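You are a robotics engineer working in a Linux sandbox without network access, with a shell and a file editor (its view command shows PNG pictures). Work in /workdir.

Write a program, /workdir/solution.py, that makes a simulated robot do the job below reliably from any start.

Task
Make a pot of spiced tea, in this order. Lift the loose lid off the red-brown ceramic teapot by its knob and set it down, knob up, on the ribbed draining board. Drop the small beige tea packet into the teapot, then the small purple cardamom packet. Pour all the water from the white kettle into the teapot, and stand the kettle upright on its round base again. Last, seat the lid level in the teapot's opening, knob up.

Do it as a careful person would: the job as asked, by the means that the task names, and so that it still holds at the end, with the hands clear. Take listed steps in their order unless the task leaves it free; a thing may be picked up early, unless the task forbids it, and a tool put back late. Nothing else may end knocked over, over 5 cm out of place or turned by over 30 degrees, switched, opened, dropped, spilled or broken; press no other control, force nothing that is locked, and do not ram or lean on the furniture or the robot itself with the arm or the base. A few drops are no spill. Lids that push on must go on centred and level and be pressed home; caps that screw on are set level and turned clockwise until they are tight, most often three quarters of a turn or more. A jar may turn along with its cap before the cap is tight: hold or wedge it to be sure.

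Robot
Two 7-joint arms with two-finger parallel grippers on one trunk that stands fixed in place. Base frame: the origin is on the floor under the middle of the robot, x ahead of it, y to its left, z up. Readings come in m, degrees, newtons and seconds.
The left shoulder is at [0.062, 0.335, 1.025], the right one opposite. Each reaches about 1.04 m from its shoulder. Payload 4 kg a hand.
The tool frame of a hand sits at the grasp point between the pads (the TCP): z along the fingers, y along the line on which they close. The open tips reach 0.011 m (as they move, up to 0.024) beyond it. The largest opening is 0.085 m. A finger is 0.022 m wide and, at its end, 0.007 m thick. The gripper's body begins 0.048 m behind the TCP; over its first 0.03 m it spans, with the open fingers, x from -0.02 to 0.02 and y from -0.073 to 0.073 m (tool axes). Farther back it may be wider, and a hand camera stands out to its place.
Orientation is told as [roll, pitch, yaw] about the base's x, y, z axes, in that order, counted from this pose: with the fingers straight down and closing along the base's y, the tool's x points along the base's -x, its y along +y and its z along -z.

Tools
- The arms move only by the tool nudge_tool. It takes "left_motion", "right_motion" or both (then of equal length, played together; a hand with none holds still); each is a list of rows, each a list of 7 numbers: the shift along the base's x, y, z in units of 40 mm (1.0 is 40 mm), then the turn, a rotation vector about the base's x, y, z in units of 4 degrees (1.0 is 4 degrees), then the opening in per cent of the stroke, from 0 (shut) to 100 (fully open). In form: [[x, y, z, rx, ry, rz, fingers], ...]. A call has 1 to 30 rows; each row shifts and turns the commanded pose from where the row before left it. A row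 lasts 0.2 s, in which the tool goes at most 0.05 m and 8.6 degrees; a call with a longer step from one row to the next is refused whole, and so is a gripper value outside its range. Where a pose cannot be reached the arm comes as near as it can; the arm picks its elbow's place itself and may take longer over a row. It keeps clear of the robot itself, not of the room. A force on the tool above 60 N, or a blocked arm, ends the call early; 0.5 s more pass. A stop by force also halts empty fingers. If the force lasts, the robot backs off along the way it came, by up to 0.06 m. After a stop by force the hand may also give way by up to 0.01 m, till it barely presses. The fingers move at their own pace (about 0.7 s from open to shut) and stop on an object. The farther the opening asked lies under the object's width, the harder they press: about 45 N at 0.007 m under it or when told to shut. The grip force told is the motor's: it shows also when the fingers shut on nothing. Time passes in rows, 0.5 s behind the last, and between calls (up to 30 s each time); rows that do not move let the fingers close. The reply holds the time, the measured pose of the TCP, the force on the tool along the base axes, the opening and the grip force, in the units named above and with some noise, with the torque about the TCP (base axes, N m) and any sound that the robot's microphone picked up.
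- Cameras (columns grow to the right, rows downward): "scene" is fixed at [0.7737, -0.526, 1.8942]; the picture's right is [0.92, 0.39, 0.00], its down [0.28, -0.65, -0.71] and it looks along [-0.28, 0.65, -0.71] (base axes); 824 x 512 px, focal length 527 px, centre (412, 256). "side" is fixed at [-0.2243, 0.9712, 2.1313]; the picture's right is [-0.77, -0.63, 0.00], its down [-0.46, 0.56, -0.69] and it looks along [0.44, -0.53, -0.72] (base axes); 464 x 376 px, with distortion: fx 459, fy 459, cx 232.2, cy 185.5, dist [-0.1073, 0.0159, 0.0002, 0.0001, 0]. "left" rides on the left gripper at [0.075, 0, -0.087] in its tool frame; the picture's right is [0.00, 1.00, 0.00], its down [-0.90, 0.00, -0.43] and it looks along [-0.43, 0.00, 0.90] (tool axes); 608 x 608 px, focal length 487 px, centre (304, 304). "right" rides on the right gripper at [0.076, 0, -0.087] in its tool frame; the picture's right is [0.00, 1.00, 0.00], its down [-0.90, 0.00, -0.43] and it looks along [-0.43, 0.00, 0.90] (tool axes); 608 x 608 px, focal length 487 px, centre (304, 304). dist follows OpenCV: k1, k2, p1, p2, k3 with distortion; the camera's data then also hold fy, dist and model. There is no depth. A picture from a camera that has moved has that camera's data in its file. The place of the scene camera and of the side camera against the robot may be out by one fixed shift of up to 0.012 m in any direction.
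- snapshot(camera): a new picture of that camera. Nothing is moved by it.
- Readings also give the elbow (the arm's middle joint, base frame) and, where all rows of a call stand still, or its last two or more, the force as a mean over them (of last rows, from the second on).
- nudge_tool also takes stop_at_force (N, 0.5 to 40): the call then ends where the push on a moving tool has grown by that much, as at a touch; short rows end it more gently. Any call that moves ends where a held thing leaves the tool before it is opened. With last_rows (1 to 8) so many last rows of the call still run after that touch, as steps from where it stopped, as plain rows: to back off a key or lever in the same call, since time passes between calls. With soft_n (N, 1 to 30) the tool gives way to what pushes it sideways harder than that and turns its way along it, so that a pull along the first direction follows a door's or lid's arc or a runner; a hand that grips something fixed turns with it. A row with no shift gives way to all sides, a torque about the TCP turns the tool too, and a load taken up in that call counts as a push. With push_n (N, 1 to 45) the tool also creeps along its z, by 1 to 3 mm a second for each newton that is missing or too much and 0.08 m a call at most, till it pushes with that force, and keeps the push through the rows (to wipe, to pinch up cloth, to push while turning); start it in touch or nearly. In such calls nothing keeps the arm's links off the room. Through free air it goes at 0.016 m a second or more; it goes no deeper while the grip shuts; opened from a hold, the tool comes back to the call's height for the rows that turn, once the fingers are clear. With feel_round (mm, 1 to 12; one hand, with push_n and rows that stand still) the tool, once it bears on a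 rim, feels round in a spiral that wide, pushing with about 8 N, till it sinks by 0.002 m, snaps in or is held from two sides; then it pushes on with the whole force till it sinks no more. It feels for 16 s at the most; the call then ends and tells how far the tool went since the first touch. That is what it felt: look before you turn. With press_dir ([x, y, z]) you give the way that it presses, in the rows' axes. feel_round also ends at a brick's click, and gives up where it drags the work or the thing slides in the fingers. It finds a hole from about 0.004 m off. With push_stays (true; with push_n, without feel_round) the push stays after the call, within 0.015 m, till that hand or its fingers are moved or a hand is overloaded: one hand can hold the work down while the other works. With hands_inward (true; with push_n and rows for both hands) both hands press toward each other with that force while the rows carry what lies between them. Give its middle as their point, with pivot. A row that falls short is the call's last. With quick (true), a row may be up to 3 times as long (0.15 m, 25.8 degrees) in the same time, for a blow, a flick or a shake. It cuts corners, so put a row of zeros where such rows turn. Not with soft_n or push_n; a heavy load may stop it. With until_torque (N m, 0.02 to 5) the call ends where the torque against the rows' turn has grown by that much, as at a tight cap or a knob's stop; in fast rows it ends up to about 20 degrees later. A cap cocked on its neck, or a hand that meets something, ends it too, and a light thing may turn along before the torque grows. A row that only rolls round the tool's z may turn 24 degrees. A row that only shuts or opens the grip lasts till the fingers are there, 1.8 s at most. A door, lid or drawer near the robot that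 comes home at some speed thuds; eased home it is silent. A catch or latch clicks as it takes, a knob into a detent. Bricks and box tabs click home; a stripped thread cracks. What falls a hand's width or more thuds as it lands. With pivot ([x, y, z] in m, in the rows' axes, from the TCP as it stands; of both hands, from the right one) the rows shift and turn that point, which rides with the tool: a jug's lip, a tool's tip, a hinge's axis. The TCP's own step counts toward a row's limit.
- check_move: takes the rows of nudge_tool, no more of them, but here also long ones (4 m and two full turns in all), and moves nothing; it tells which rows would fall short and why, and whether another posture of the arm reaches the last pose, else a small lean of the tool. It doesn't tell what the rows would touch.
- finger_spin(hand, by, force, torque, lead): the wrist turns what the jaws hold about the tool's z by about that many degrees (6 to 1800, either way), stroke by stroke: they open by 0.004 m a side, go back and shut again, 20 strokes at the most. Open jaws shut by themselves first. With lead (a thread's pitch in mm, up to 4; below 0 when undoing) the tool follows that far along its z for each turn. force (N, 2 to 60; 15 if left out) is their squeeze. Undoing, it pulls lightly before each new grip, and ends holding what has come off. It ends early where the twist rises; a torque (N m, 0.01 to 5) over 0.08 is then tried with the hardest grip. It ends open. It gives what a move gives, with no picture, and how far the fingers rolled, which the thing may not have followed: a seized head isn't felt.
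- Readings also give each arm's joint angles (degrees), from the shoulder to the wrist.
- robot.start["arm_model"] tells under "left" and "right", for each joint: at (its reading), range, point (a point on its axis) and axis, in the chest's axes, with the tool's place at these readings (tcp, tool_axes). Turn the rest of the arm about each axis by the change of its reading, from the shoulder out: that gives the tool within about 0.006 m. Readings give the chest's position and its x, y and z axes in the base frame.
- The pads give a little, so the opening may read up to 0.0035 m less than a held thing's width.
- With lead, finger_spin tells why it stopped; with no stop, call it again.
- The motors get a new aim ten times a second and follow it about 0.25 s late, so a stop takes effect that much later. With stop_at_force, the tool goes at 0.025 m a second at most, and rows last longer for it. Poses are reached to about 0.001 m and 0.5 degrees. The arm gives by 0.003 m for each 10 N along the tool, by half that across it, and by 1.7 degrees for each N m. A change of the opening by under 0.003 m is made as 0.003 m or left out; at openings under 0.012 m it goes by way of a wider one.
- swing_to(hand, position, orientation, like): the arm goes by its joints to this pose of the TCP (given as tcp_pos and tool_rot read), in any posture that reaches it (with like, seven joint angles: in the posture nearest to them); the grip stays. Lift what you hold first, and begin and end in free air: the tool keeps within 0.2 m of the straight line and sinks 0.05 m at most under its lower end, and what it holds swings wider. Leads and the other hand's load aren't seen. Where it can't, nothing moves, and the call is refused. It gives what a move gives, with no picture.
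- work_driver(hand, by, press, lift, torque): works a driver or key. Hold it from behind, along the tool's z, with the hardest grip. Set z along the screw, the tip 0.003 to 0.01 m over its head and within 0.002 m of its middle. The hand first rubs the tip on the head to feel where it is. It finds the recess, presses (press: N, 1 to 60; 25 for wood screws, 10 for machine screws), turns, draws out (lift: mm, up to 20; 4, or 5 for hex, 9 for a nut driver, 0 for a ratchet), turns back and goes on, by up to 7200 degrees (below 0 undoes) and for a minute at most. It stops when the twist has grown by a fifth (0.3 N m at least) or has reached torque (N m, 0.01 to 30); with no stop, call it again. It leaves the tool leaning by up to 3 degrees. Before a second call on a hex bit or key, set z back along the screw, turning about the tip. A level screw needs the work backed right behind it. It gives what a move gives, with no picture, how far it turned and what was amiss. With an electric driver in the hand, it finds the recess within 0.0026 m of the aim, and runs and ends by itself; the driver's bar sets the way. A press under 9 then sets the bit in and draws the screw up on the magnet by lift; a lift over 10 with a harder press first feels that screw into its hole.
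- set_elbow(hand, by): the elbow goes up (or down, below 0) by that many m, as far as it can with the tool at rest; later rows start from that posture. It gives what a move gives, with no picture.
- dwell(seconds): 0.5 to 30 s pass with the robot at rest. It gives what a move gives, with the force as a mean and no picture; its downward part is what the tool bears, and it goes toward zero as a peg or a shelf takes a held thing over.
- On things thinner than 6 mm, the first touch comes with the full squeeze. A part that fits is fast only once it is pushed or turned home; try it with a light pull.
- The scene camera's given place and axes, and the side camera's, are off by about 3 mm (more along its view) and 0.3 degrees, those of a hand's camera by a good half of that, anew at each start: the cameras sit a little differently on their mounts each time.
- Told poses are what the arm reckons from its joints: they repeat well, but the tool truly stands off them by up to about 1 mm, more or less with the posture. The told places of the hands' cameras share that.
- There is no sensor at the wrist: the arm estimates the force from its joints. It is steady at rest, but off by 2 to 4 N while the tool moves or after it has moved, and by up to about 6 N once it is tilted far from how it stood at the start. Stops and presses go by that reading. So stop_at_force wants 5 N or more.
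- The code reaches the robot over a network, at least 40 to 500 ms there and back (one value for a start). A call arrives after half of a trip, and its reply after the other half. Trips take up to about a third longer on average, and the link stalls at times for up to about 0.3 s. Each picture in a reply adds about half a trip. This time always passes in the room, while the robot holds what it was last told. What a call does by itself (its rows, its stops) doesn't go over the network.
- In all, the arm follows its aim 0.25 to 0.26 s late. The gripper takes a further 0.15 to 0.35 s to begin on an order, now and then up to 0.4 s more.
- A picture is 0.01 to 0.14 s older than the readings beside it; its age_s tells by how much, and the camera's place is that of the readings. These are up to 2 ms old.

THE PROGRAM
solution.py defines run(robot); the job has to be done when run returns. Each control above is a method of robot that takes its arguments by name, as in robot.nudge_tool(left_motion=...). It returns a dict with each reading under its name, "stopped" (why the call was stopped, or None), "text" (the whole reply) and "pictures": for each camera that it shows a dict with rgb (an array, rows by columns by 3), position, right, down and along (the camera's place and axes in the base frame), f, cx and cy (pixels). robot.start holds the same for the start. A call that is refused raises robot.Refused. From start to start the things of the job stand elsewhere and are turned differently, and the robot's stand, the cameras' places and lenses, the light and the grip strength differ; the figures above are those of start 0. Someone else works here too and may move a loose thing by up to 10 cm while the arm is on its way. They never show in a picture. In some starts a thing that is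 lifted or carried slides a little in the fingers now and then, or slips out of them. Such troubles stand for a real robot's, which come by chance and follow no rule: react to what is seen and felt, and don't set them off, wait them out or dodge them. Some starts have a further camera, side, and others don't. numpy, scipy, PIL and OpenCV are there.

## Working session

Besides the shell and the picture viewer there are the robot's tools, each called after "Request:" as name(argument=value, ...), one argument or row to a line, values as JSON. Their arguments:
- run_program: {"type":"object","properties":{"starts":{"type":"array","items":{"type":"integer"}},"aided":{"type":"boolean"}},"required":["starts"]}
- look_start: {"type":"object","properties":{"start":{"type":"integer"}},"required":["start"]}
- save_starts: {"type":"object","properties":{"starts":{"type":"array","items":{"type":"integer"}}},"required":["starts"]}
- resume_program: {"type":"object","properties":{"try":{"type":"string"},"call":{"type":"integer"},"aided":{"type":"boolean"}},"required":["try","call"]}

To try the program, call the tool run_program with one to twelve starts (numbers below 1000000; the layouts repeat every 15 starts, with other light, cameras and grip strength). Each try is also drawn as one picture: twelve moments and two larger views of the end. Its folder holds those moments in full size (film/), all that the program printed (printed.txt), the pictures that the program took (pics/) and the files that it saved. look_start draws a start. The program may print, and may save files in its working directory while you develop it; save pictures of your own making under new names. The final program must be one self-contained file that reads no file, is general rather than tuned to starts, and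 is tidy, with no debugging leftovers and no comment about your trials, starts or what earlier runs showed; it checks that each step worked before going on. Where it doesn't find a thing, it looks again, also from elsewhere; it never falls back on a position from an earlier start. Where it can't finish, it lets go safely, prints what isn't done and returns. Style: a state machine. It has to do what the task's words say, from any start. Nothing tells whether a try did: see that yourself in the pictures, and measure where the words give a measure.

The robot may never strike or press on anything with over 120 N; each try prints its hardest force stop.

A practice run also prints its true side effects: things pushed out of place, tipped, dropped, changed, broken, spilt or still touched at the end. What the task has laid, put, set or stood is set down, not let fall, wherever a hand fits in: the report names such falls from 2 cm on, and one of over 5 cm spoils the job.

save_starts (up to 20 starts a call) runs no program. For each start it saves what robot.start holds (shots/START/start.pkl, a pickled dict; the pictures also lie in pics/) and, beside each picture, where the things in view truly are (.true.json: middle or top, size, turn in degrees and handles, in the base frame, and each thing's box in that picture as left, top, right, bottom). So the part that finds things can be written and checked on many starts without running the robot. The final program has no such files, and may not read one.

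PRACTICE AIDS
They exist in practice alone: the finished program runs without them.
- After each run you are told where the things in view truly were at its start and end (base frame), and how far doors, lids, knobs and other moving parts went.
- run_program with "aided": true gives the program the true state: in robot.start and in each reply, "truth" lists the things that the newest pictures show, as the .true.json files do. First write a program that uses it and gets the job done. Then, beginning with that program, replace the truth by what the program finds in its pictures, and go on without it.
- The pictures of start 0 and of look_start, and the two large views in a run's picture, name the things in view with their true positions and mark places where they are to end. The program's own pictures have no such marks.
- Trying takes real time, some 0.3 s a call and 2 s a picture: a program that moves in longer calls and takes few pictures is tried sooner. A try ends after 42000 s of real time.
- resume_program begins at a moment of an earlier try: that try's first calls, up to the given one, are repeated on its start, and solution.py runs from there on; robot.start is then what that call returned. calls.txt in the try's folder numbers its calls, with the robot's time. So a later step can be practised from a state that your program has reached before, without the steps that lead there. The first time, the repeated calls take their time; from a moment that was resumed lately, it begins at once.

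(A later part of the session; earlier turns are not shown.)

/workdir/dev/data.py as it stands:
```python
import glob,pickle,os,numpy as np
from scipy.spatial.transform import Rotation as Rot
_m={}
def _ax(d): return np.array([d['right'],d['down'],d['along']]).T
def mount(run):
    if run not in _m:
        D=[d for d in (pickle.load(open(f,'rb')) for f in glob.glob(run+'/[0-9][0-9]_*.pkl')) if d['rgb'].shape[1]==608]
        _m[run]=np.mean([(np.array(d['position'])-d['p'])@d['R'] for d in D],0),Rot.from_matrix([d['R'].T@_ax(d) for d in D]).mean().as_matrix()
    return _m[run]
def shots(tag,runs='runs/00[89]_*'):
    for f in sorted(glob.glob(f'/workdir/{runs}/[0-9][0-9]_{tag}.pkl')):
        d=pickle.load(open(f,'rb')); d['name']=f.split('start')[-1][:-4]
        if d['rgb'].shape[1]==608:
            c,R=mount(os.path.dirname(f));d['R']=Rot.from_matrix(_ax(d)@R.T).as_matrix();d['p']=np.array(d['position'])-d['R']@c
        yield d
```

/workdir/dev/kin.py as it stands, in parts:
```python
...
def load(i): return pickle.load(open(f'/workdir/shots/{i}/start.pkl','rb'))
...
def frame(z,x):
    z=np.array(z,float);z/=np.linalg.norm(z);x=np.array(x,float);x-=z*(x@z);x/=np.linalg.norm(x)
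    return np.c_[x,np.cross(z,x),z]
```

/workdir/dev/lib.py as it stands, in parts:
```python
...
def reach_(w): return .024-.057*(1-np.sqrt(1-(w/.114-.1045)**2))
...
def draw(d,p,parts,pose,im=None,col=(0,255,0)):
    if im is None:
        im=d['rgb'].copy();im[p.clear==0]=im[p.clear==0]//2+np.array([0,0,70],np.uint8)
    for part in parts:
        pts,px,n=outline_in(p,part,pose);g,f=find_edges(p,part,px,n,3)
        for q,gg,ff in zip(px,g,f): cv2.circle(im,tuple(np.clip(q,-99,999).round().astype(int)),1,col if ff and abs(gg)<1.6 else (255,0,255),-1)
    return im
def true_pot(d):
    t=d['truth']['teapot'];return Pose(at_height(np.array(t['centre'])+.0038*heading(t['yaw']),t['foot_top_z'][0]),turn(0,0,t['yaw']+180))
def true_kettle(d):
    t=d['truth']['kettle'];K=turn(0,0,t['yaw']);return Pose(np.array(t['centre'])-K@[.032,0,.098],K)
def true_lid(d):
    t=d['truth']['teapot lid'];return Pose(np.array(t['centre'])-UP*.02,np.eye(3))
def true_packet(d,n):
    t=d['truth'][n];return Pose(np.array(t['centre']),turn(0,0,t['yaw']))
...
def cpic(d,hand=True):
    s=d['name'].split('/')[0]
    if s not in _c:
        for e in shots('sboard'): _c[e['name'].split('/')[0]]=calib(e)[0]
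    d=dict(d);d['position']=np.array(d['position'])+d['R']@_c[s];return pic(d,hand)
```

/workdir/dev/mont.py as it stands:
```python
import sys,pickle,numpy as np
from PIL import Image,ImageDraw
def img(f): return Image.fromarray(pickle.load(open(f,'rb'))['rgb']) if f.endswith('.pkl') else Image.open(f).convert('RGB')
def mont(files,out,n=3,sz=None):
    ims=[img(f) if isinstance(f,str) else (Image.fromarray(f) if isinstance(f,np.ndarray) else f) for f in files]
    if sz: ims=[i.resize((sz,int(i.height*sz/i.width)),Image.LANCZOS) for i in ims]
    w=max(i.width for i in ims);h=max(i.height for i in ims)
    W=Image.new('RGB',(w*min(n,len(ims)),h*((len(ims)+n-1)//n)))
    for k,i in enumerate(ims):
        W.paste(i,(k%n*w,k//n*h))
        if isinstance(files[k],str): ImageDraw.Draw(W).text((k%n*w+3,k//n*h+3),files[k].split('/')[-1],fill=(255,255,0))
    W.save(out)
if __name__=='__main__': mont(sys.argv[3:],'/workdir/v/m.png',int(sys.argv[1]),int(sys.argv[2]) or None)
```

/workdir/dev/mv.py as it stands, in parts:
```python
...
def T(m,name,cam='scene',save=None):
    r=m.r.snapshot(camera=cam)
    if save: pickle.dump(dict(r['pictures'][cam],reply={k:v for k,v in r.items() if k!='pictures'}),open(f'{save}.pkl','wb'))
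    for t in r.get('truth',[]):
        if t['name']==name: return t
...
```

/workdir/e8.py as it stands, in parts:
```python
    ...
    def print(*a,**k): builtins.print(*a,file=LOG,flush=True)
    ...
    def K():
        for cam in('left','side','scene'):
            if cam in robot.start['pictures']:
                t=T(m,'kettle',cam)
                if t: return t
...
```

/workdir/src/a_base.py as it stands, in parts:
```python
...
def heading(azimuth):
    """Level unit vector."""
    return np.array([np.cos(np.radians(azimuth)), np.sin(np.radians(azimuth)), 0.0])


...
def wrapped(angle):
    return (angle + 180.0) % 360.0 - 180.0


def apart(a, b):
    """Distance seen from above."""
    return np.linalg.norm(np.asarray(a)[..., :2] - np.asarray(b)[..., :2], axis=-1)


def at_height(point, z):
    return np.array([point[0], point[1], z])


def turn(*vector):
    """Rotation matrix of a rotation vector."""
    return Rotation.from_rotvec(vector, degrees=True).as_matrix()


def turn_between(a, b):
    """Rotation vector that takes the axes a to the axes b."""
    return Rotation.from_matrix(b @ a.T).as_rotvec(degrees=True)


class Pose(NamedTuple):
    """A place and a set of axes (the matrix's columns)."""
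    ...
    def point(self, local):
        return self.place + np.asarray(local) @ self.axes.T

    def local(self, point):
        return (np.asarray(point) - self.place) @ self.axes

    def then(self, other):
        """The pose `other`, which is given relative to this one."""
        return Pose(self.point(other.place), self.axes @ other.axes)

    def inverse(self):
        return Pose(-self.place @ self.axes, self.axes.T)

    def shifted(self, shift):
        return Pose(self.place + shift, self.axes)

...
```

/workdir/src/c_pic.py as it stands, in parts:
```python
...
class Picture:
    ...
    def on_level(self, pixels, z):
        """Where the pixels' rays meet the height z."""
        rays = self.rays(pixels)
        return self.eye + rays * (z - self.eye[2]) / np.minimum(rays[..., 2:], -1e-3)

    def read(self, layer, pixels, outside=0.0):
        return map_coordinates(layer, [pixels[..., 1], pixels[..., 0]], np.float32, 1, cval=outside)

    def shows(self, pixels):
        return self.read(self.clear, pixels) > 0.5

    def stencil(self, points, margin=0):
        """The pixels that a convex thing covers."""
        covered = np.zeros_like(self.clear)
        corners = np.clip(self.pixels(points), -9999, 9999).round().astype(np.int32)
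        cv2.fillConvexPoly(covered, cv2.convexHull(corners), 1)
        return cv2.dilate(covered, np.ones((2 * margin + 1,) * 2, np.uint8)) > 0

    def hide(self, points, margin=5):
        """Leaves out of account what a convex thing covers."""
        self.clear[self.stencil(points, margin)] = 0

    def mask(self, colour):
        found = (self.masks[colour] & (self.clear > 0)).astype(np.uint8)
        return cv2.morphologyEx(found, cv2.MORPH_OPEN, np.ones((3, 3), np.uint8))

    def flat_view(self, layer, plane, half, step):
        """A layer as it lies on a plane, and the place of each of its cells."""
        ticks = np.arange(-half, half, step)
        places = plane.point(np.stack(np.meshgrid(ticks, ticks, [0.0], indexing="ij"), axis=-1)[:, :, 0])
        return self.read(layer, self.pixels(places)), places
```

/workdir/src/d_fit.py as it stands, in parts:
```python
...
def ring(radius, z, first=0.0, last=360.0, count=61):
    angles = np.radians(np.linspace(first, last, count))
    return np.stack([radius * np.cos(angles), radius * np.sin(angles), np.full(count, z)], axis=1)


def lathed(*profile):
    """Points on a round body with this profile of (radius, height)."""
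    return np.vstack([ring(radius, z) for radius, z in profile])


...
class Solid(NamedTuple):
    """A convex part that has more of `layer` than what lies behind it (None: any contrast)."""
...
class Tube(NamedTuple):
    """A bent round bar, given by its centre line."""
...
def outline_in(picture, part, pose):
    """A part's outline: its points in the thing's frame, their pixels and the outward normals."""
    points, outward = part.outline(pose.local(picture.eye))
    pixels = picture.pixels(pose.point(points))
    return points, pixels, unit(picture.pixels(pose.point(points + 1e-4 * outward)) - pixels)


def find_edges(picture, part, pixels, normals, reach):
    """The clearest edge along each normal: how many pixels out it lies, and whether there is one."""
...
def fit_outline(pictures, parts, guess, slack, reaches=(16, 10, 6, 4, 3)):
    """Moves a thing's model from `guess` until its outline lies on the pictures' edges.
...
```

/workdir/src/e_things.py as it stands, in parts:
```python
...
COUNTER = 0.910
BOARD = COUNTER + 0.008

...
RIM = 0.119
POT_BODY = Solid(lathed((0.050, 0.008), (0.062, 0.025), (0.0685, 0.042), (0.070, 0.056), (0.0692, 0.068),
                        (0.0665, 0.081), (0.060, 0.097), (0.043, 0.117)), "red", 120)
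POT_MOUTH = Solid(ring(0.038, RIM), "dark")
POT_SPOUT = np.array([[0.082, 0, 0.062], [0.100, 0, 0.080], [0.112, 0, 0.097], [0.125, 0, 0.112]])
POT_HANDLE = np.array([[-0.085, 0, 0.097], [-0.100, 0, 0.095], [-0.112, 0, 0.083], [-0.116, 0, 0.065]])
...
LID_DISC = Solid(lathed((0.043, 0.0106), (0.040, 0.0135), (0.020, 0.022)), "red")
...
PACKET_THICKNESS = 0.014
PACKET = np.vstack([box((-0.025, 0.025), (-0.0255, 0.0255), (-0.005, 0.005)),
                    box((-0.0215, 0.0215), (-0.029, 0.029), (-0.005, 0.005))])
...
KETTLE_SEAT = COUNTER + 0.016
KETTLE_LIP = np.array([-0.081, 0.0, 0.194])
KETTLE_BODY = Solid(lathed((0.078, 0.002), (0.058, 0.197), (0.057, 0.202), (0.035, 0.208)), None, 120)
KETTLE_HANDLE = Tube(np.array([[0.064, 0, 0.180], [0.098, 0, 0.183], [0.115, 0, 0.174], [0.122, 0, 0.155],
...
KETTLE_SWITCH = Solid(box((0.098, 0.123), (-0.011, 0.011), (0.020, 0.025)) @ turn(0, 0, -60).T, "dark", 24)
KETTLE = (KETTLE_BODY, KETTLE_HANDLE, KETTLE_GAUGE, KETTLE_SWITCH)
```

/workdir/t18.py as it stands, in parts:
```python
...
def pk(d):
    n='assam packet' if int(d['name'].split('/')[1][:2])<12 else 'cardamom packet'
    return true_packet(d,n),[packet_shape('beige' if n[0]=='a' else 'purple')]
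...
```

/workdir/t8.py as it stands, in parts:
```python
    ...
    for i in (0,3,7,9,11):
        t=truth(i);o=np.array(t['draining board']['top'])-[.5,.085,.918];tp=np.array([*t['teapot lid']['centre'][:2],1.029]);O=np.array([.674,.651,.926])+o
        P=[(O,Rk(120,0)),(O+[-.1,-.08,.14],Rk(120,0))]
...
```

View /workdir/v/m.png

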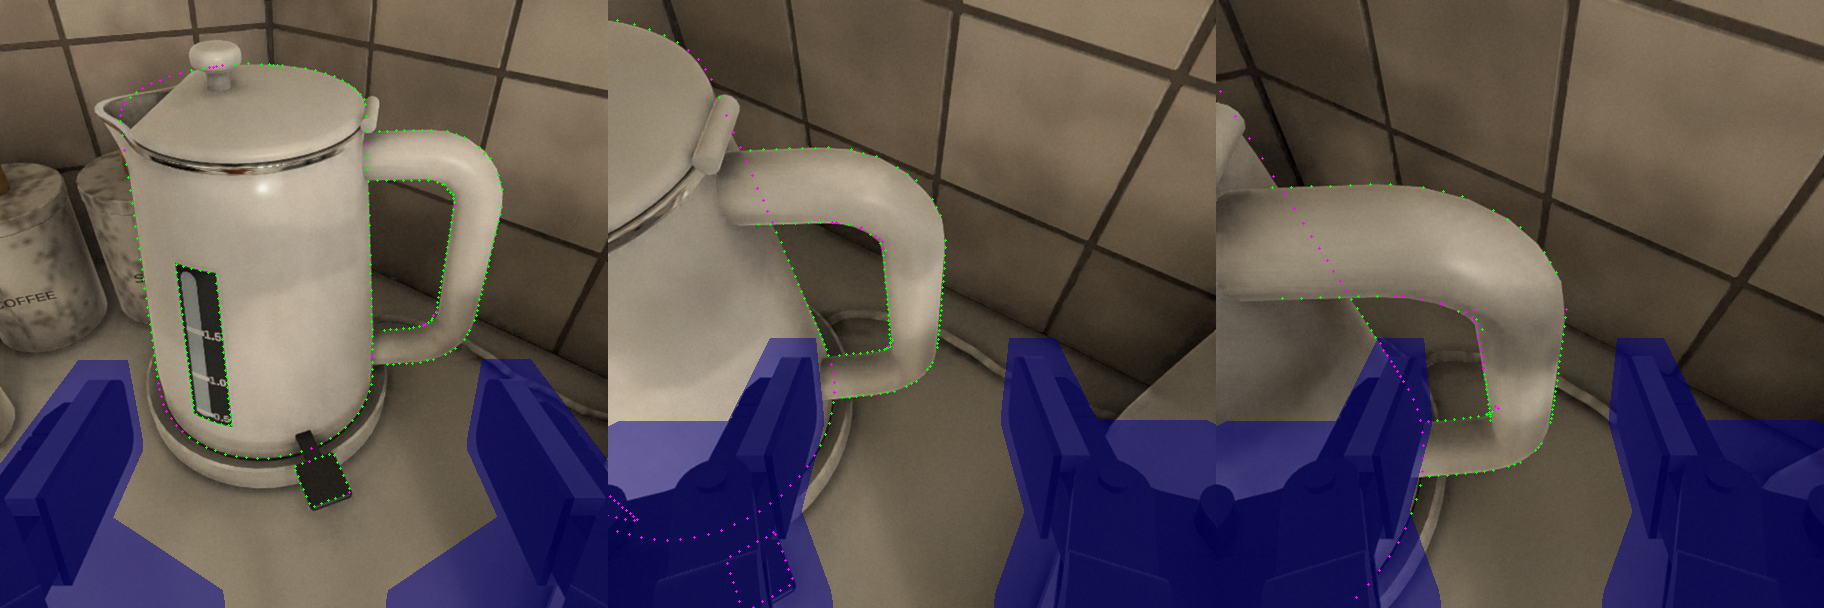

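```bash
cd /workdir; python3 - <<'E'
s=open('src/e_things.py').read()
a=s.index('KETTLE_BODY =');b=s.index('KETTLE = ')
s=s[:a]+'''KETTLE_BODY = Solid(lathed((0.0808, 0.0055), (0.060, 0.200), (0.058, 0.202), (0.0345, 0.209)), None, 120)
KETTLE_HANDLE = Tube(np.array([
    [0.066, 0, 0.1775], [0.087, 0, 0.1795], [0.0965, 0, 0.180], [0.107, 0, 0.1775], [0.1165, 0, 0.1695],
    [0.122, 0, 0.158], [0.125, 0, 0.1145], [0.127, 0, 0.073], [0.124, 0, 0.0595], [0.1165, 0, 0.0485],
    [0.105, 0, 0.043], [0.085, 0, 0.0375]]), 0.012, None, 50)
KETTLE_GAUGE = Solid(np.vstack([ring(0.0768, 0.033, -112, -92, 4), ring(0.0655, 0.143, -112, -92, 4)]), "dark", 60)
KETTLE_SWITCH = Solid(box((0.099, 0.1235), (-0.012, 0.012), (0.020, 0.025)) @ turn(0, 0, -60).T, "dark", 24)
'''+s[b:]
open('src/e_things.py','w').write(s)
E
cat > t21.py <<'E'
exec(open('dev/lib.py').read())
from kin import frame
f30=np.radians(30);g=turn(0,-3,0)@frame([0,np.cos(f30),-np.sin(f30)],[0,0,1]);Gc=np.array([.123,0,.135])+g[:,2]*.004
ims=[]
H=Tube(KETTLE_HANDLE.points-Gc,.012,None,120)
for tag in('kclosed','klift','k55','kback'):
    for d in shots(tag):
        p=cpic(d,False);t=Pose(d['p'],d['R']);nom=t.then(Pose(Gc,g).inverse())
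        n=int(d['name'].split('/')[1][:2]);s=d['name'].split('/')[0]
        e=d if tag=='kclosed' else pickle.load(open(glob.glob(f'runs/00[89]_start{s}/{n+1}_*.pkl')[0],'rb'))
        for sg in(1,-1):
            w=d['w'];r=reach_(w)
            p.hide(t.point(np.vstack([box((-.019,.019),(sg*(w/2+.002),sg*(w/2+.02)),(r-.048,)),box((-.02,.02),(sg*.015,sg*.073),(-.052,))])),0)
        best=None
        for dz in(0,-.006,-.012):
            f=fit_outline([p],[H],Pose(nom.point(Gc+[0,0,dz]),nom.axes),(.0015,.004,.006,3,4,4),(40,28,20,12,8,5,3))
            if best is None or f.support>best.support: best=f
        f=best;K=Pose(f.pose.point(-Gc),f.pose.axes);tr=e['truth']
        c=np.array(tr['kettle']['centre']);h=np.array(tr['kettle']['handles'][0])
        print(d['name'].ljust(13),'w',d['w'],'sup %.2f'%f.support,'fit',(nom.local(f.pose.place)-Gc)*1000,turn_between(np.eye(3),nom.axes.T@K.axes),'| centre err nom',(nom.local(c)-[.032,0,.098])*1000,'fit',(K.local(c)-[.032,0,.098])*1000,'hdl',(K.local(h)-[.126,0,.113])*1000)
        if s in('20','24'): ims.append(draw(d,p,[H],f.pose))
mont(ims,'v/m.png',4,400)
E
time python3 t21.py
```

```text
1/23_kclosed  w 0.0222 sup 0.61 fit [ 0.5 -1.4  1. ] [0.4 0.7 0.3] | centre err nom [-0.  -1.4  0.6] fit [-0.   0.1 -1.5] hdl [-0.5  0.4 -0.7]
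6/23_kclosed  w 0.0224 sup 0.56 fit [ 0.7 -1.2 -0.2] [ 0.5  0.8 -0.1] | centre err nom [-0.3  0.1 -0.7] fit [-0.5  0.9 -1.7] hdl [-1.1  1.2 -0.6]
20/23_kclosed w 0.0229 sup 0.59 fit [ 0.6 -0.8  0.5] [ 0.5  0.9 -0.1] | centre err nom [-0.4  0.1  0.5] fit [-0.4  0.5 -1.4] hdl [-1.   1.2 -0.4]
22/23_kclosed w 0.0223 sup 0.64 fit [ 0.5 -1.5  0.7] [-0.1  0.5 -0.1] | centre err nom [-0.6 -0.3 -0.4] fit [-0.7  1.1 -2. ] hdl [-1.2  1.9 -1.5]
23/23_kclosed w 0.0224 sup 0.60 fit [ 0.3 -1.1  2.1] [ 0.4  0.9 -0. ] | centre err nom [ 0.9  0.2 -0.5] fit [ 1.2  1.  -3.9] hdl [ 0.2  0.6 -2.9]
24/23_kclosed w 0.0224 sup 0.61 fit [ 0.5 -1.4  0.1] [ 0.5  1.2 -0. ] | centre err nom [ 0.1 -0.7 -0.7] fit [ 0.3  0.3 -2.7] hdl [-0.3  0.7 -0.9]
27/23_kclosed w 0.0225 sup 0.65 fit [ 0.5 -1.8  0.8] [ 0.2  1.  -0.1] | centre err nom [-0.7 -0.7  0.3] fit [-0.5  0.8 -2.1] hdl [-1.   1.2 -1. ]
20/24_klift   w 0.0259 sup 0.60 fit [ 0.6 -1.1 -1.1] [-0.5 -5.4  1.3] | centre err nom [  4.8  -2.6 -11.8] fit [ 0.2  0.9 -2.3] hdl [-0.2  1.2  0. ]
22/24_klift   w 0.0252 sup 0.59 fit [ 0.5 -1.7 -0.3] [-0.3 -4.4  0.6] | centre err nom [ 3.  -2.3 -9.3] fit [-0.7  0.5 -2.1] hdl [-0.9  1.2 -1.7]
23/24_klift   w 0.0228 sup 0.63 fit [ 0.5 -1.   1.6] [ 0.5 -0.  -0.2] | centre err nom [ 2.9  0.5 -3.5] fit [ 2.5  0.8 -5.1] hdl [ 1.5  1.3 -2.6]
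24/24_klift   w 0.0275 sup 0.62 fit [ 0.3 -1.4 -1.6] [ -1.5 -10.5   2.4] | centre err nom [  9.6  -4.8 -18.8] fit [ 0.9  1.4 -1.5] hdl [ 0.1  0.5 -0.7]
27/24_klift   w 0.0228 sup 0.61 fit [ 0.5 -1.7  0.9] [0.2 0.4 0.2] | centre err nom [ 0.4 -0.8 -0.9] fit [ 0.2  1.1 -2.3] hdl [-0.8  0.4 -0.7]
20/26_k55     w 0.0223 sup 0.53 fit [ 0.8 -1.9 -2.9] [-1.  -0.6 -1.2] | centre err nom [-0.1  1.1 -2.1] fit [-1.2  1.7  1.7] hdl [-1.5  2.4  0.5]
22/26_k55     w 0.0223 sup 0.49 fit [-1.  -6.1 -0.1] [ 2.   4.9 -5.9] | centre err nom [-0.   2.5 -8.7] fit [  5.   -2.1 -16.1] hdl [ 3.2  6.  -7.8]
23/26_k55     w 0.0224 sup 0.52 fit [-0.7 -6.4  7.9] [-0.9 -3.  -0.2] | centre err nom [-0.6  0.3 -6.8] fit [-2.4  7.1 -9.9] hdl [ -2.2   6.6 -15.2]
24/26_k55     w 0.0224 sup 0.58 fit [ 0.3 -1.3 -5.3] [-0.   0.2 -2. ] | centre err nom [-0.   1.8 -3.8] fit [-0.1 -0.   1.3] hdl [-0.4  0.1  1.8]
27/26_k55     w 0.0228 sup 0.61 fit [-0.7 -4.7  1.1] [-3.1  2.4  0.3] | centre err nom [-0.5 -0.3 -0.6] fit [ 1.9  6.9 -5.4] hdl [ 0.9  5.7 -0.5]
20/29_kback   w 0.0245 sup 0.69 fit [ 1.3  0.4 -7.7] [-3.  -4.3 -1.2] | centre err nom [  3.3   1.1 -15.2] fit [-0.9  0.9 -0.9] hdl [-1.4  1.2 -1.2]
22/29_kback   w 0.0232 sup 0.73 fit [ 0.9  2.6 -9.6] [-2.6 -1.1 -1.4] | centre err nom [  0.7   4.5 -13. ] fit [-1.   1.5 -1.6] hdl [-1.2  2.  -2.4]
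23/29_kback   w 0.0232 sup 0.69 fit [ 0.7 -0.1 -7.3] [-1.4 -1.3  0.6] | centre err nom [  2.2  -1.4 -12.7] fit [ 0.5  0.7 -3.4] hdl [ 0.2  0.6 -3.4]
24/29_kback   w 0.0255 sup 0.68 fit [ 1.8  1.3 -8.3] [-4.6 -6.2 -5.2] | centre err nom [  6.5   7.2 -20.4] fit [ 0.1  1.3 -2.6] hdl [-0.2 -0.1 -1.6]
27/29_kback   w 0.0228 sup 0.64 fit [ 0.4 -1.7  0.6] [0.2 0.2 0.2] | centre err nom [ 0.1 -0.6 -1.8] fit [-0.2  1.4 -2.7] hdl [-1.3  0.3 -1.7]
real	0m3.433s
user	0m3.511s
sys	0m0.108s
```

View /workdir/v/m.png

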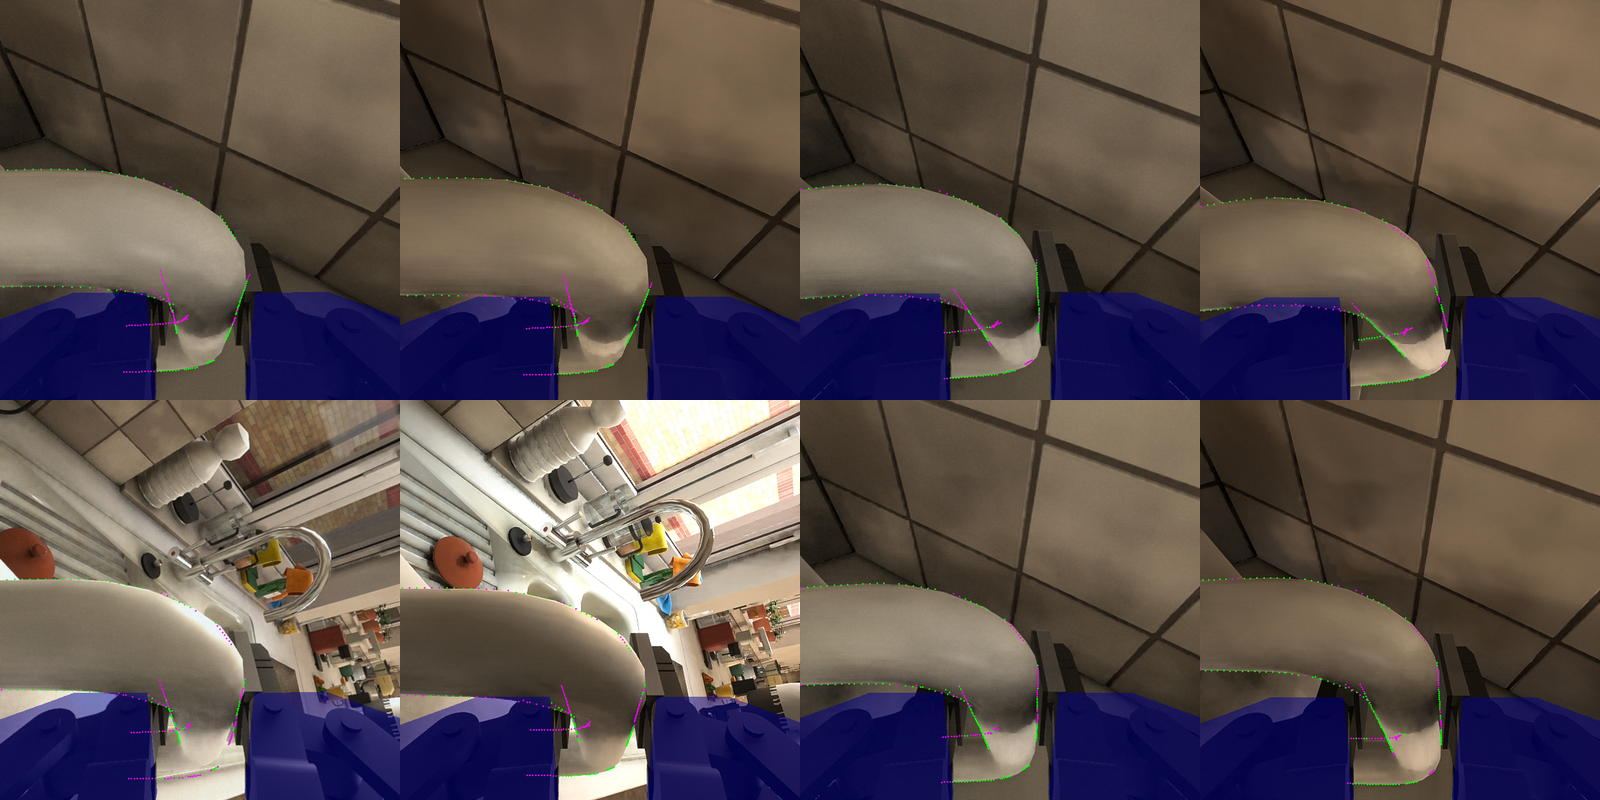

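```bash
cd /workdir; cat > src/f_find.py <<'E'
# ---------------------------------------------------------------------------- finding them


def upright(place, azimuth=0.0):
    return Pose(np.asarray(place, float), turn(0, 0, azimuth))


def level_in_view(picture, z):
    return upright(picture.on_level(picture.centre, z))


def best_fit(fits, support, seen):
    """The best of the fits, if it is good enough."""
    good = [fit for fit in fits if fit.support >= support and fit.seen >= seen]
    return max(good, key=lambda fit: fit.support * fit.seen ** 0.5, default=None)


def red_discs(picture, z, radius, step=0.003):
    """The likeliest places for a red round thing of this size at this height."""
    signed = np.where(picture.mask("red"), 1.0, -1.0 * (picture.layers["light"] > -1.3)) * picture.clear
    view, places = picture.flat_view(signed, level_in_view(picture, z), 0.5, step)
    ticks = np.arange(-round(1.45 * radius / step), round(1.45 * radius / step) + 1) * step / radius
    distance = np.hypot(*np.meshgrid(ticks, ticks))
    inside, around = distance < 0.9, (distance > 1.15) & (distance < 1.45)
    score = cv2.filter2D(view, -1, inside / inside.sum() - around / around.sum())
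    found = []
    while len(found) < 3 and score.max() > 0.6:
        found.append(places[np.unravel_index(score.argmax(), score.shape)])
        score[apart(places, found[-1]) < radius] = 0.0
    return found


def spout_axis(picture, place):
    """Azimuth of the teapot's spout, or of its handle, or None if neither shows."""
    body = picture.stencil(place + POT_BODY.points, 1)
    signed = (2.0 * picture.mask("red") - 1.0) * picture.clear * ~body
    azimuths = np.arange(0.0, 360.0, 3.0)
    arms = np.vstack([POT_SPOUT, POT_HANDLE])
    scores = np.array([picture.read(signed, picture.pixels(upright(place, a).point(arms))).sum() for a in azimuths])
    scores = scores + np.roll(scores, 1) + np.roll(scores, -1)
    return azimuths[scores.argmax()] if scores.max() > 6 else None


def find_pot(picture, expected=None):
    """The teapot's pose, or None."""
    guesses = [at_height(place, COUNTER) for place in red_discs(picture, COUNTER + 0.06, 0.07)]
    guesses += [] if expected is None else [expected.place]
    slack = (0.02, 0.02, 0.001, 0, 0, 0)
    fit = best_fit([fit_outline([picture], [POT_BODY], upright(guess), slack) for guess in guesses], 0.45, 0.3)
    if fit is None:
        return None
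    if pot_is_open(picture, fit.pose):
        fit = fit_outline([picture], [POT_BODY, POT_MOUTH], fit.pose, slack, (6, 4, 3))
    place = at_height(fit.pose.place, COUNTER)
    azimuth = spout_axis(picture, place)
    if azimuth is None:
        return Pose(place, np.eye(3) if expected is None else expected.axes)
    return upright(place, azimuth)


def pot_is_open(picture, pot):
    """Whether the inside of the rim looks darker than the shoulder around it."""
    shades = []
    for points in (ring(0.033, RIM), ring(0.050, RIM - 0.010)):
        pixels = picture.pixels(pot.point(points))
        pixels = pixels[picture.shows(pixels)]
        if len(pixels) < 8:
            return False
        shades.append(np.median(picture.read(picture.layers["light"], pixels)))
    return shades[0] < shades[1] - 0.4


def find_lid(picture, level):
    """The pose of the lid lying on a top of about this height, or None."""
    fits = [fit_outline([picture], [LID_DISC], upright(at_height(place, level)), (0.02, 0.02, 0.006, 0, 0, 0))
            for place in red_discs(picture, level + 0.012, 0.043)]
    fit = best_fit(fits, 0.65, 0.45)
    return fit and fit.pose


def find_packet(picture, colour, level):
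    """The pose of a packet lying on a top of about this height, or None."""
    step, middle = 0.001, level + PACKET_THICKNESS / 2
    view, places = picture.flat_view(picture.mask(colour), level_in_view(picture, middle), 0.35, step)
    bridge = cv2.getStructuringElement(cv2.MORPH_ELLIPSE, (25, 25))
    patches = cv2.morphologyEx((view > 0.5).astype(np.uint8), cv2.MORPH_CLOSE, bridge)
    fits = []
    for contour in cv2.findContours(patches, cv2.RETR_EXTERNAL, cv2.CHAIN_APPROX_NONE)[0]:
        corners = places[contour[:, 0, 1], contour[:, 0, 0], :2].astype(np.float32)
        centre, sides, azimuth = cv2.minAreaRect(corners)
        if 0.035 < min(sides) and max(sides) < 0.085:
            fits += [fit_outline([picture], [Solid(PACKET, colour)], upright(at_height(centre, middle), azimuth + quarter),
                                 (0.01, 0.01, 0.002, 0, 0, 15)) for quarter in (0, 90)]
    fit = best_fit(fits, 0.5, 0.6)
    return fit and fit.pose


def find_ribs(picture, step=0.002):
    """The ribbed area's corners, or None: ribs are stripes of one direction and pitch."""
    plane = level_in_view(picture, BOARD)
    plain = picture.clear * ~(picture.masks["red"] | picture.masks["purple"]) * (picture.layers["light"] > -1.0)
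    shade, places = picture.flat_view(picture.layers["light"], plane, 0.32, step)
    known = picture.flat_view(plain, plane, 0.32, step)[0]
    ripple = known * (shade - blurred(shade * known, 4) / (blurred(known, 4) + 1e-3))
    ripple = np.clip(ripple, -0.15, 0.15)
    rates = np.stack(np.meshgrid(*[np.fft.fftfreq(len(ripple), step)] * 2, indexing="ij"), axis=-1)
    likely = np.abs(np.linalg.norm(rates, axis=-1) - 1 / RIB_PITCH) < 0.25 / RIB_PITCH
    rate = rates.reshape(-1, 2)[(np.abs(np.fft.fft2(ripple)) * likely).argmax()]
    phase = 2 * np.pi * places[..., :2] @ rate
    strength = np.hypot(*(blurred(ripple * wave(phase), 0.7 * RIB_PITCH / step) for wave in (np.cos, np.sin)))
    ribbed = (strength > max(0.45 * np.percentile(strength, 96), 0.01)).astype(np.uint8)
    ribbed = cv2.morphologyEx(ribbed, cv2.MORPH_OPEN, np.ones((25, 25), np.uint8))
    contours = cv2.findContours(ribbed, cv2.RETR_EXTERNAL, cv2.CHAIN_APPROX_SIMPLE)[0]
    if not contours:
        return None
    cells = max(contours, key=cv2.contourArea)[:, 0]
    corners = cv2.convexHull(places[cells[:, 1], cells[:, 0], :2].astype(np.float32))
    return corners if cv2.contourArea(corners) > 0.03 else None


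def blurred(layer, cells):
    return cv2.GaussianBlur(layer.astype(np.float32), (0, 0), cells)


def depth_within(corners, point):
    """How far a point lies inside an outline, seen from above; negative outside."""
    return cv2.pointPolygonTest(corners, (float(point[0]), float(point[1])), True)


def search_kettle(picture):
    """The likeliest poses of a kettle on its base: where its outline meets the most edges."""
    smooth = blurred(picture.layers["light"], 1.5)
    slope = np.stack(np.gradient(smooth)[::-1], axis=-1)
    normals = np.array([heading(a)[:2] for a in np.arange(0, 360, 22.5)])
    falls = np.array([cv2.dilate(np.clip(-slope @ n - 0.7 * np.abs(slope @ (n[::-1] * (1, -1))), 0, 0.04),
                                 np.ones((7, 7))) * picture.clear for n in normals])
    falls = np.pad(falls, ((0, 0), (1, 1), (1, 1)))
    shifts = box(*[np.arange(-0.03, 0.031, 0.0075)] * 2, [0.0])
    middle = at_height(picture.on_level(picture.centre, KETTLE_SEAT + 0.09), KETTLE_SEAT)
    found = []
    for place in middle + box(*[np.arange(-3, 4) * 0.0675] * 2, [0.0]):
        for azimuth in range(0, 360, 12):
            pose, score = upright(place, azimuth), 0.0
            for part in KETTLE:
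                points, _, outward = outline_in(picture, part, pose)
                ways = (outward[::2] @ normals.T).argmax(axis=1)
                pixels = picture.pixels(pose.point(points[::2]) + shifts[:, None]).round().astype(int)
                columns, rows = (np.clip(pixels, -1, picture.size) + 1).transpose(2, 0, 1)
                fall, rise = falls[ways, rows, columns], falls[ways - 8, rows, columns]
                score = score + (rise if part.layer == "dark" else np.maximum(fall, rise)).sum(axis=1)
            found.append((score.max(), pose.shifted(shifts[score.argmax()])))
    return [pose for _, pose in sorted(found, key=lambda entry: -entry[0])[:4]]


def find_kettle(pictures, guesses):
    """The pose of the kettle standing on its base, or None."""
    fits = [fit_outline(pictures, KETTLE, guess, (0.015, 0.015, 0.0015, 0, 0, 8), (24, 16, 10, 6, 4, 3))
            for guess in guesses]
    fit = best_fit(fits, 0.55, 0.25)
    return fit and fit.pose


E
sed -i 's/^BOARD = COUNTER + 0.008/BOARD = COUNTER + 0.008\nRIB_PITCH = 0.024/' src/e_things.py
cat > t22.py <<'E'
exec(open('dev/lib.py').read())
import time
def rep(n,E,miss): E=np.array(E);print(n.ljust(14),len(E),'miss',miss,'mean',E.mean(0),'sd',E.std(0),'max',abs(E).max(0))
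for tag in('spot','lidhi','mouth','inpot','mouth2','end'):
    E=[];miss=[];op=[]
    for d in shots(tag):
        if tag=='lidhi' and int(d['name'].split('/')[1][:2])>10: continue
        p=cpic(d);T=true_pot(d);t=Pose(d['p'],d['R'])
        if tag=='mouth2': p.hide(t.point(LID_DISC.points*[1,1,-1]+[0,0,.0495]))
        f=find_pot(p)
        if f is None: miss.append(d['name']);continue
        op.append(int(pot_is_open(p,f)))
        E.append([*(f.place-T.place)[:2]*1000,wrapped(2*turn_between(T.axes,f.axes)[2])/2])
    rep(tag,E,miss);print('   open',sum(op))
for tag in('lidset','lidhi'):
    E=[];miss=[]
    for d in shots(tag):
        if tag=='lidhi' and int(d['name'].split('/')[1][:2])<10: continue
        f=find_lid(cpic(d),BOARD)
        if f is None: miss.append(d['name']);continue
        E.append((f.place-true_lid(d).place)*1000)
    rep(tag,E,miss)
for tag in('sboard','pkhi','pklo'):
  for n,c in(('assam packet','beige'),('cardamom packet','purple')):
    E=[];miss=[]
    for d in shots(tag):
        if tag!='sboard' and (int(d['name'].split('/')[1][:2])<12)!=(c=='beige'): continue
        f=find_packet(cpic(d),c,BOARD);T=true_packet(d,n)
        if f is None: miss.append(d['name']);continue
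        E.append([*(f.place-T.place)*1000,wrapped(2*turn_between(T.axes,f.axes)[2])/2])
    rep(tag+c,E,miss)
ims=[]
for d in shots('sboard'):
    p=cpic(d);c=find_ribs(p);im=d['rgb'].copy()
    if c is not None:
        cv2.polylines(im,[p.pixels(np.c_[c[:,0],np.full(len(c),BOARD)]).astype(np.int32)],True,(0,255,0),2)
        B=np.array(d['truth']['draining board']['top']);cv2.polylines(im,[p.pixels(B+np.array([[.19,.165,0],[.19,-.165,0],[-.19,-.165,0],[-.19,.165,0]])).astype(np.int32)],True,(255,0,0),1)
    ims.append(im)
mont(ims,'v/m.png',5,330)
for d in shots('k0'):
    t0=time.time();p=cpic(d);g=search_kettle(p);T=true_kettle(d);t1=time.time();f=find_kettle([p],g)
    print(d['name'],'%.1f %.1f'%(t1-t0,time.time()-t1),[f'{apart(x.place,T.place)*1000:.0f}/{turn_between(T.axes,x.axes)[2]:.0f}' for x in g],f and (T.local(f.place)*1000,turn_between(T.axes,f.axes)[2].round(1)))
E
time python3 t22.py
```

```text
spot           10 miss [] mean [ 0.5 -0.1  0.5] sd [1.  1.2 1. ] max [2.2 2.  2. ]
   open 0
lidhi          5 miss ['6/03_lidhi', '20/03_lidhi', '24/03_lidhi', '26/03_lidhi', '27/03_lidhi'] mean [-4.9 -0.3 16.6] sd [ 4.8  1.  31.3] max [11.2  1.8 79. ]
   open 0
mouth          13 miss ['20/16_mouth'] mean [  0.3   3.1 -24.7] sd [ 1.   2.4 57.7] max [ 1.6  5.2 86. ]
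   open 12
inpot          14 miss [] mean [0.3 0.7 0.1] sd [0.9 0.6 1.4] max [1.6 1.5 2. ]
   open 14
mouth2         2 miss ['23/35_mouth2', '27/35_mouth2'] mean [-0.4  0.2 13.5] sd [0.4 0.4 5.5] max [ 0.8  0.6 19. ]
   open 2
end            2 miss ['24/36_end', '27/36_end'] mean [-6.3  0.7 40. ] sd [ 5.   0.8 39. ] max [11.3  1.5 79. ]
   open 0
lidset         10 miss [] mean [-0.9 -0.1 -0.3] sd [0.4 0.6 0.5] max [1.6 1.1 0.9]
lidhi          4 miss [] mean [-0.7  0.3  0.2] sd [0.1 0.8 0.5] max [0.8 1.5 0.8]
sboardbeige    10 miss [] mean [-0.9  0.  -0.  -0.1] sd [1.1 1.7 0.2 1.1] max [2.5 3.2 0.5 1.8]
sboardpurple   10 miss [] mean [ 0.  -0.3 -0.3  1. ] sd [1.4 1.4 0.1 1.5] max [2.7 2.9 0.5 4.6]
pkhibeige      7 miss [] mean [-0.5 -0.4  0.5 -0.4] sd [0.2 0.7 0.2 0.4] max [0.7 1.6 0.7 0.8]
pkhipurple     7 miss [] mean [ 0.7 -0.  -0.9 -0.5] sd [0.8 0.7 0.3 0.9] max [2.  1.5 1.2 2.5]
pklobeige      7 miss [] mean [-0.7 -0.3  0.4 -0. ] sd [0.3 0.7 0.7 1.1] max [1.4 1.6 1.3 2.3]
pklopurple     7 miss [] mean [ 0.4 -0.2 -3.7 -0.3] sd [0.8 0.6 0.7 0.2] max [1.4 1.1 4.5 0.6]
1/19_k0 3.2 0.1 ['3/0', '14/12', '21/-12', '24/12'] (array([1.1, 0.6, 0. ]), np.float64(-0.4))
6/19_k0 3.2 0.1 ['3/0', '13/12', '21/-12', '13/-60'] (array([-0.5, -0.6, -0.3]), np.float64(-0.1))
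20/19_k0 3.3 0.1 ['4/0', '15/12', '213/-24', '20/-12'] (array([0.8, 0.4, 0. ]), np.float64(-0.2))
22/19_k0 3.1 0.1 ['1/0', '6/0', '26/12', '217/-12'] (array([2. , 0.1, 0.1]), np.float64(-0.4))
23/19_k0 3.0 0.1 ['7/0', '10/0', '4/12', '13/-12'] (array([-1.9,  1.1,  1.4]), np.float64(-0.0))
24/19_k0 3.0 0.1 ['5/0', '217/-24', '19/-12', '14/12'] (array([-1.4,  1.4,  0.7]), np.float64(-0.3))
27/19_k0 3.2 0.1 ['3/0', '14/0', '14/-60', '14/12'] (array([-0.7, -0.3, -0.2]), np.float64(-0.1))
real	0m34.681s
user	0m33.879s
sys	0m0.864s
```

View /workdir/v/m.png

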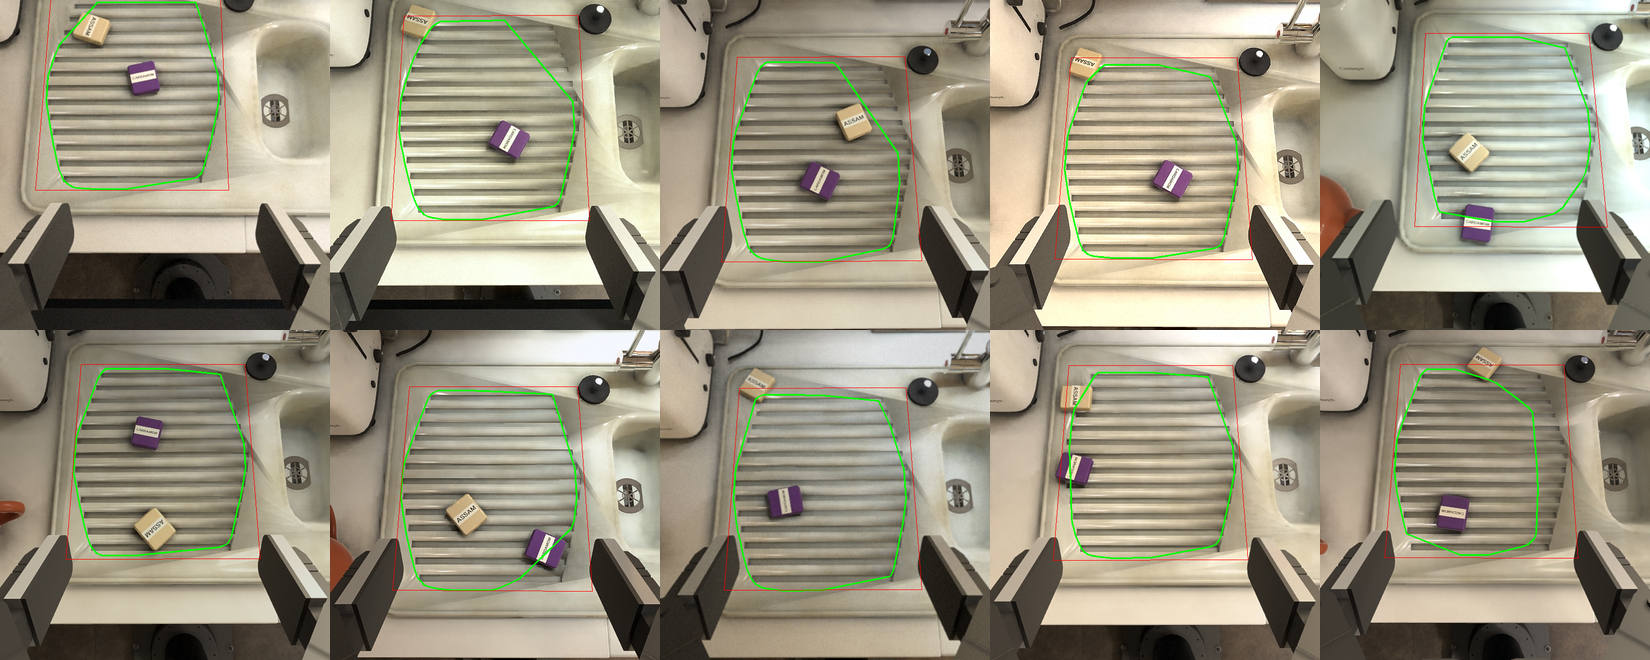

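```bash
cd /workdir; cat > t23.py <<'E'
exec(open('dev/lib.py').read())
D=[]
for tag in('spot','lidhi','lidlo','mouth','inpot','predrop','mouth2'):
    for d in shots(tag):
        if tag[:3]=='lid' and int(d['name'].split('/')[1][:2])>10: continue
        D.append([cpic(d),true_pot(d),d,tag])
Z=[.008,.025,.042,.056,.068,.081,.097,.108,.116];V=[.05,.062,.0685,.070,.0692,.0665,.060,.052,.043];M=[.038,.119]
body=lambda:Solid(lathed(*zip(V,Z)),'red',120);mouth=lambda:Solid(ring(*M),'dark')
def sc(part,s,only=None):
    t=0
    for p,T,d,tag in D:
        if only and tag not in only: continue
        pts,px,n=outline_in(p,part,T);g,f=find_edges(p,part,px,n,6);t+=(f/(1+(g/s)**2)).sum()
    return t
OP=('mouth','inpot','predrop','mouth2')
for rnd,(st,s) in enumerate(((.001,3),(.0005,2),(.0003,1.2),(.0003,1.2))):
    for X,fn,only in((V,body,None),(M,mouth,OP)):
        best=sc(fn(),s,only)
        for i in range(len(X)):
            for sg in(1,-1):
                for _ in range(4):
                    X[i]+=sg*st;x=sc(fn(),s,only)
                    if x>best+1: best=x
                    else: X[i]-=sg*st;break
    R={}
    for e in D:
        p,T,d,tag=e;f=fit_outline([p],[body()]+([mouth()] if tag in OP else []),true_pot(d),(.002,.002,.0005,0,0,0),(8,5,3));e[1]=f.pose
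        R.setdefault(tag,[]).append([*(f.pose.place-true_pot(d).place)@p.axes*1000,f.support*100])
    print(np.array(V)*1000,np.array(M)*1000)
for k,v in R.items(): print(k,np.mean(v,0),np.std(v,0),np.min(v,0)[3])
ims=[]
for tag in('lidhi','lidlo','predrop'):
    p,T,d,_=[e for e in D if e[3]==tag][2];ims.append(draw(d,p,[body()]+([mouth()] if tag in OP else []),T))
mont(ims,'v/m.png',3)
E
time python3 t23.py
```

```text
[50.  62.  68.5 70.  69.2 66.5 62.  56.  46. ] [ 38. 120.]
[50.  62.  68.5 69.5 69.7 66.  62.  56.  45.5] [ 38. 120.]
[50.  62.  68.2 69.5 69.7 66.  62.  56.  45.5] [ 38.  119.7]
[50.  61.7 67.9 69.5 69.7 66.  62.  56.  45.5] [ 38.  119.4]
spot [ 0.   0.7 -0.  74. ] [0.9 0.8 0.1 9.5] 54.166666666666664
lidhi [ 0.   0.2  0.  79. ] [0.7 0.5 0.2 5. ] 71.66666666666667
lidlo [ 0.2 -0.   0.  76.4] [0.5 0.5 0.3 6.3] 63.20754716981132
mouth [-0.4 -0.  -0.  75.8] [ 0.8  0.5  0.2 13.8] 52.5
inpot [-0.3  0.4  0.2 85.8] [0.9 0.4 0.3 6.2] 77.5
predrop [-0.1 -0.4 -1.1 52.2] [ 0.5  0.5  1.2 14.3] 26.89655172413793
mouth2 [-0.2  0.2  0.2 84.7] [0.3 0.3 0.1 6.2] 78.47222222222221
real	0m13.127s
user	0m12.314s
sys	0m0.987s
```

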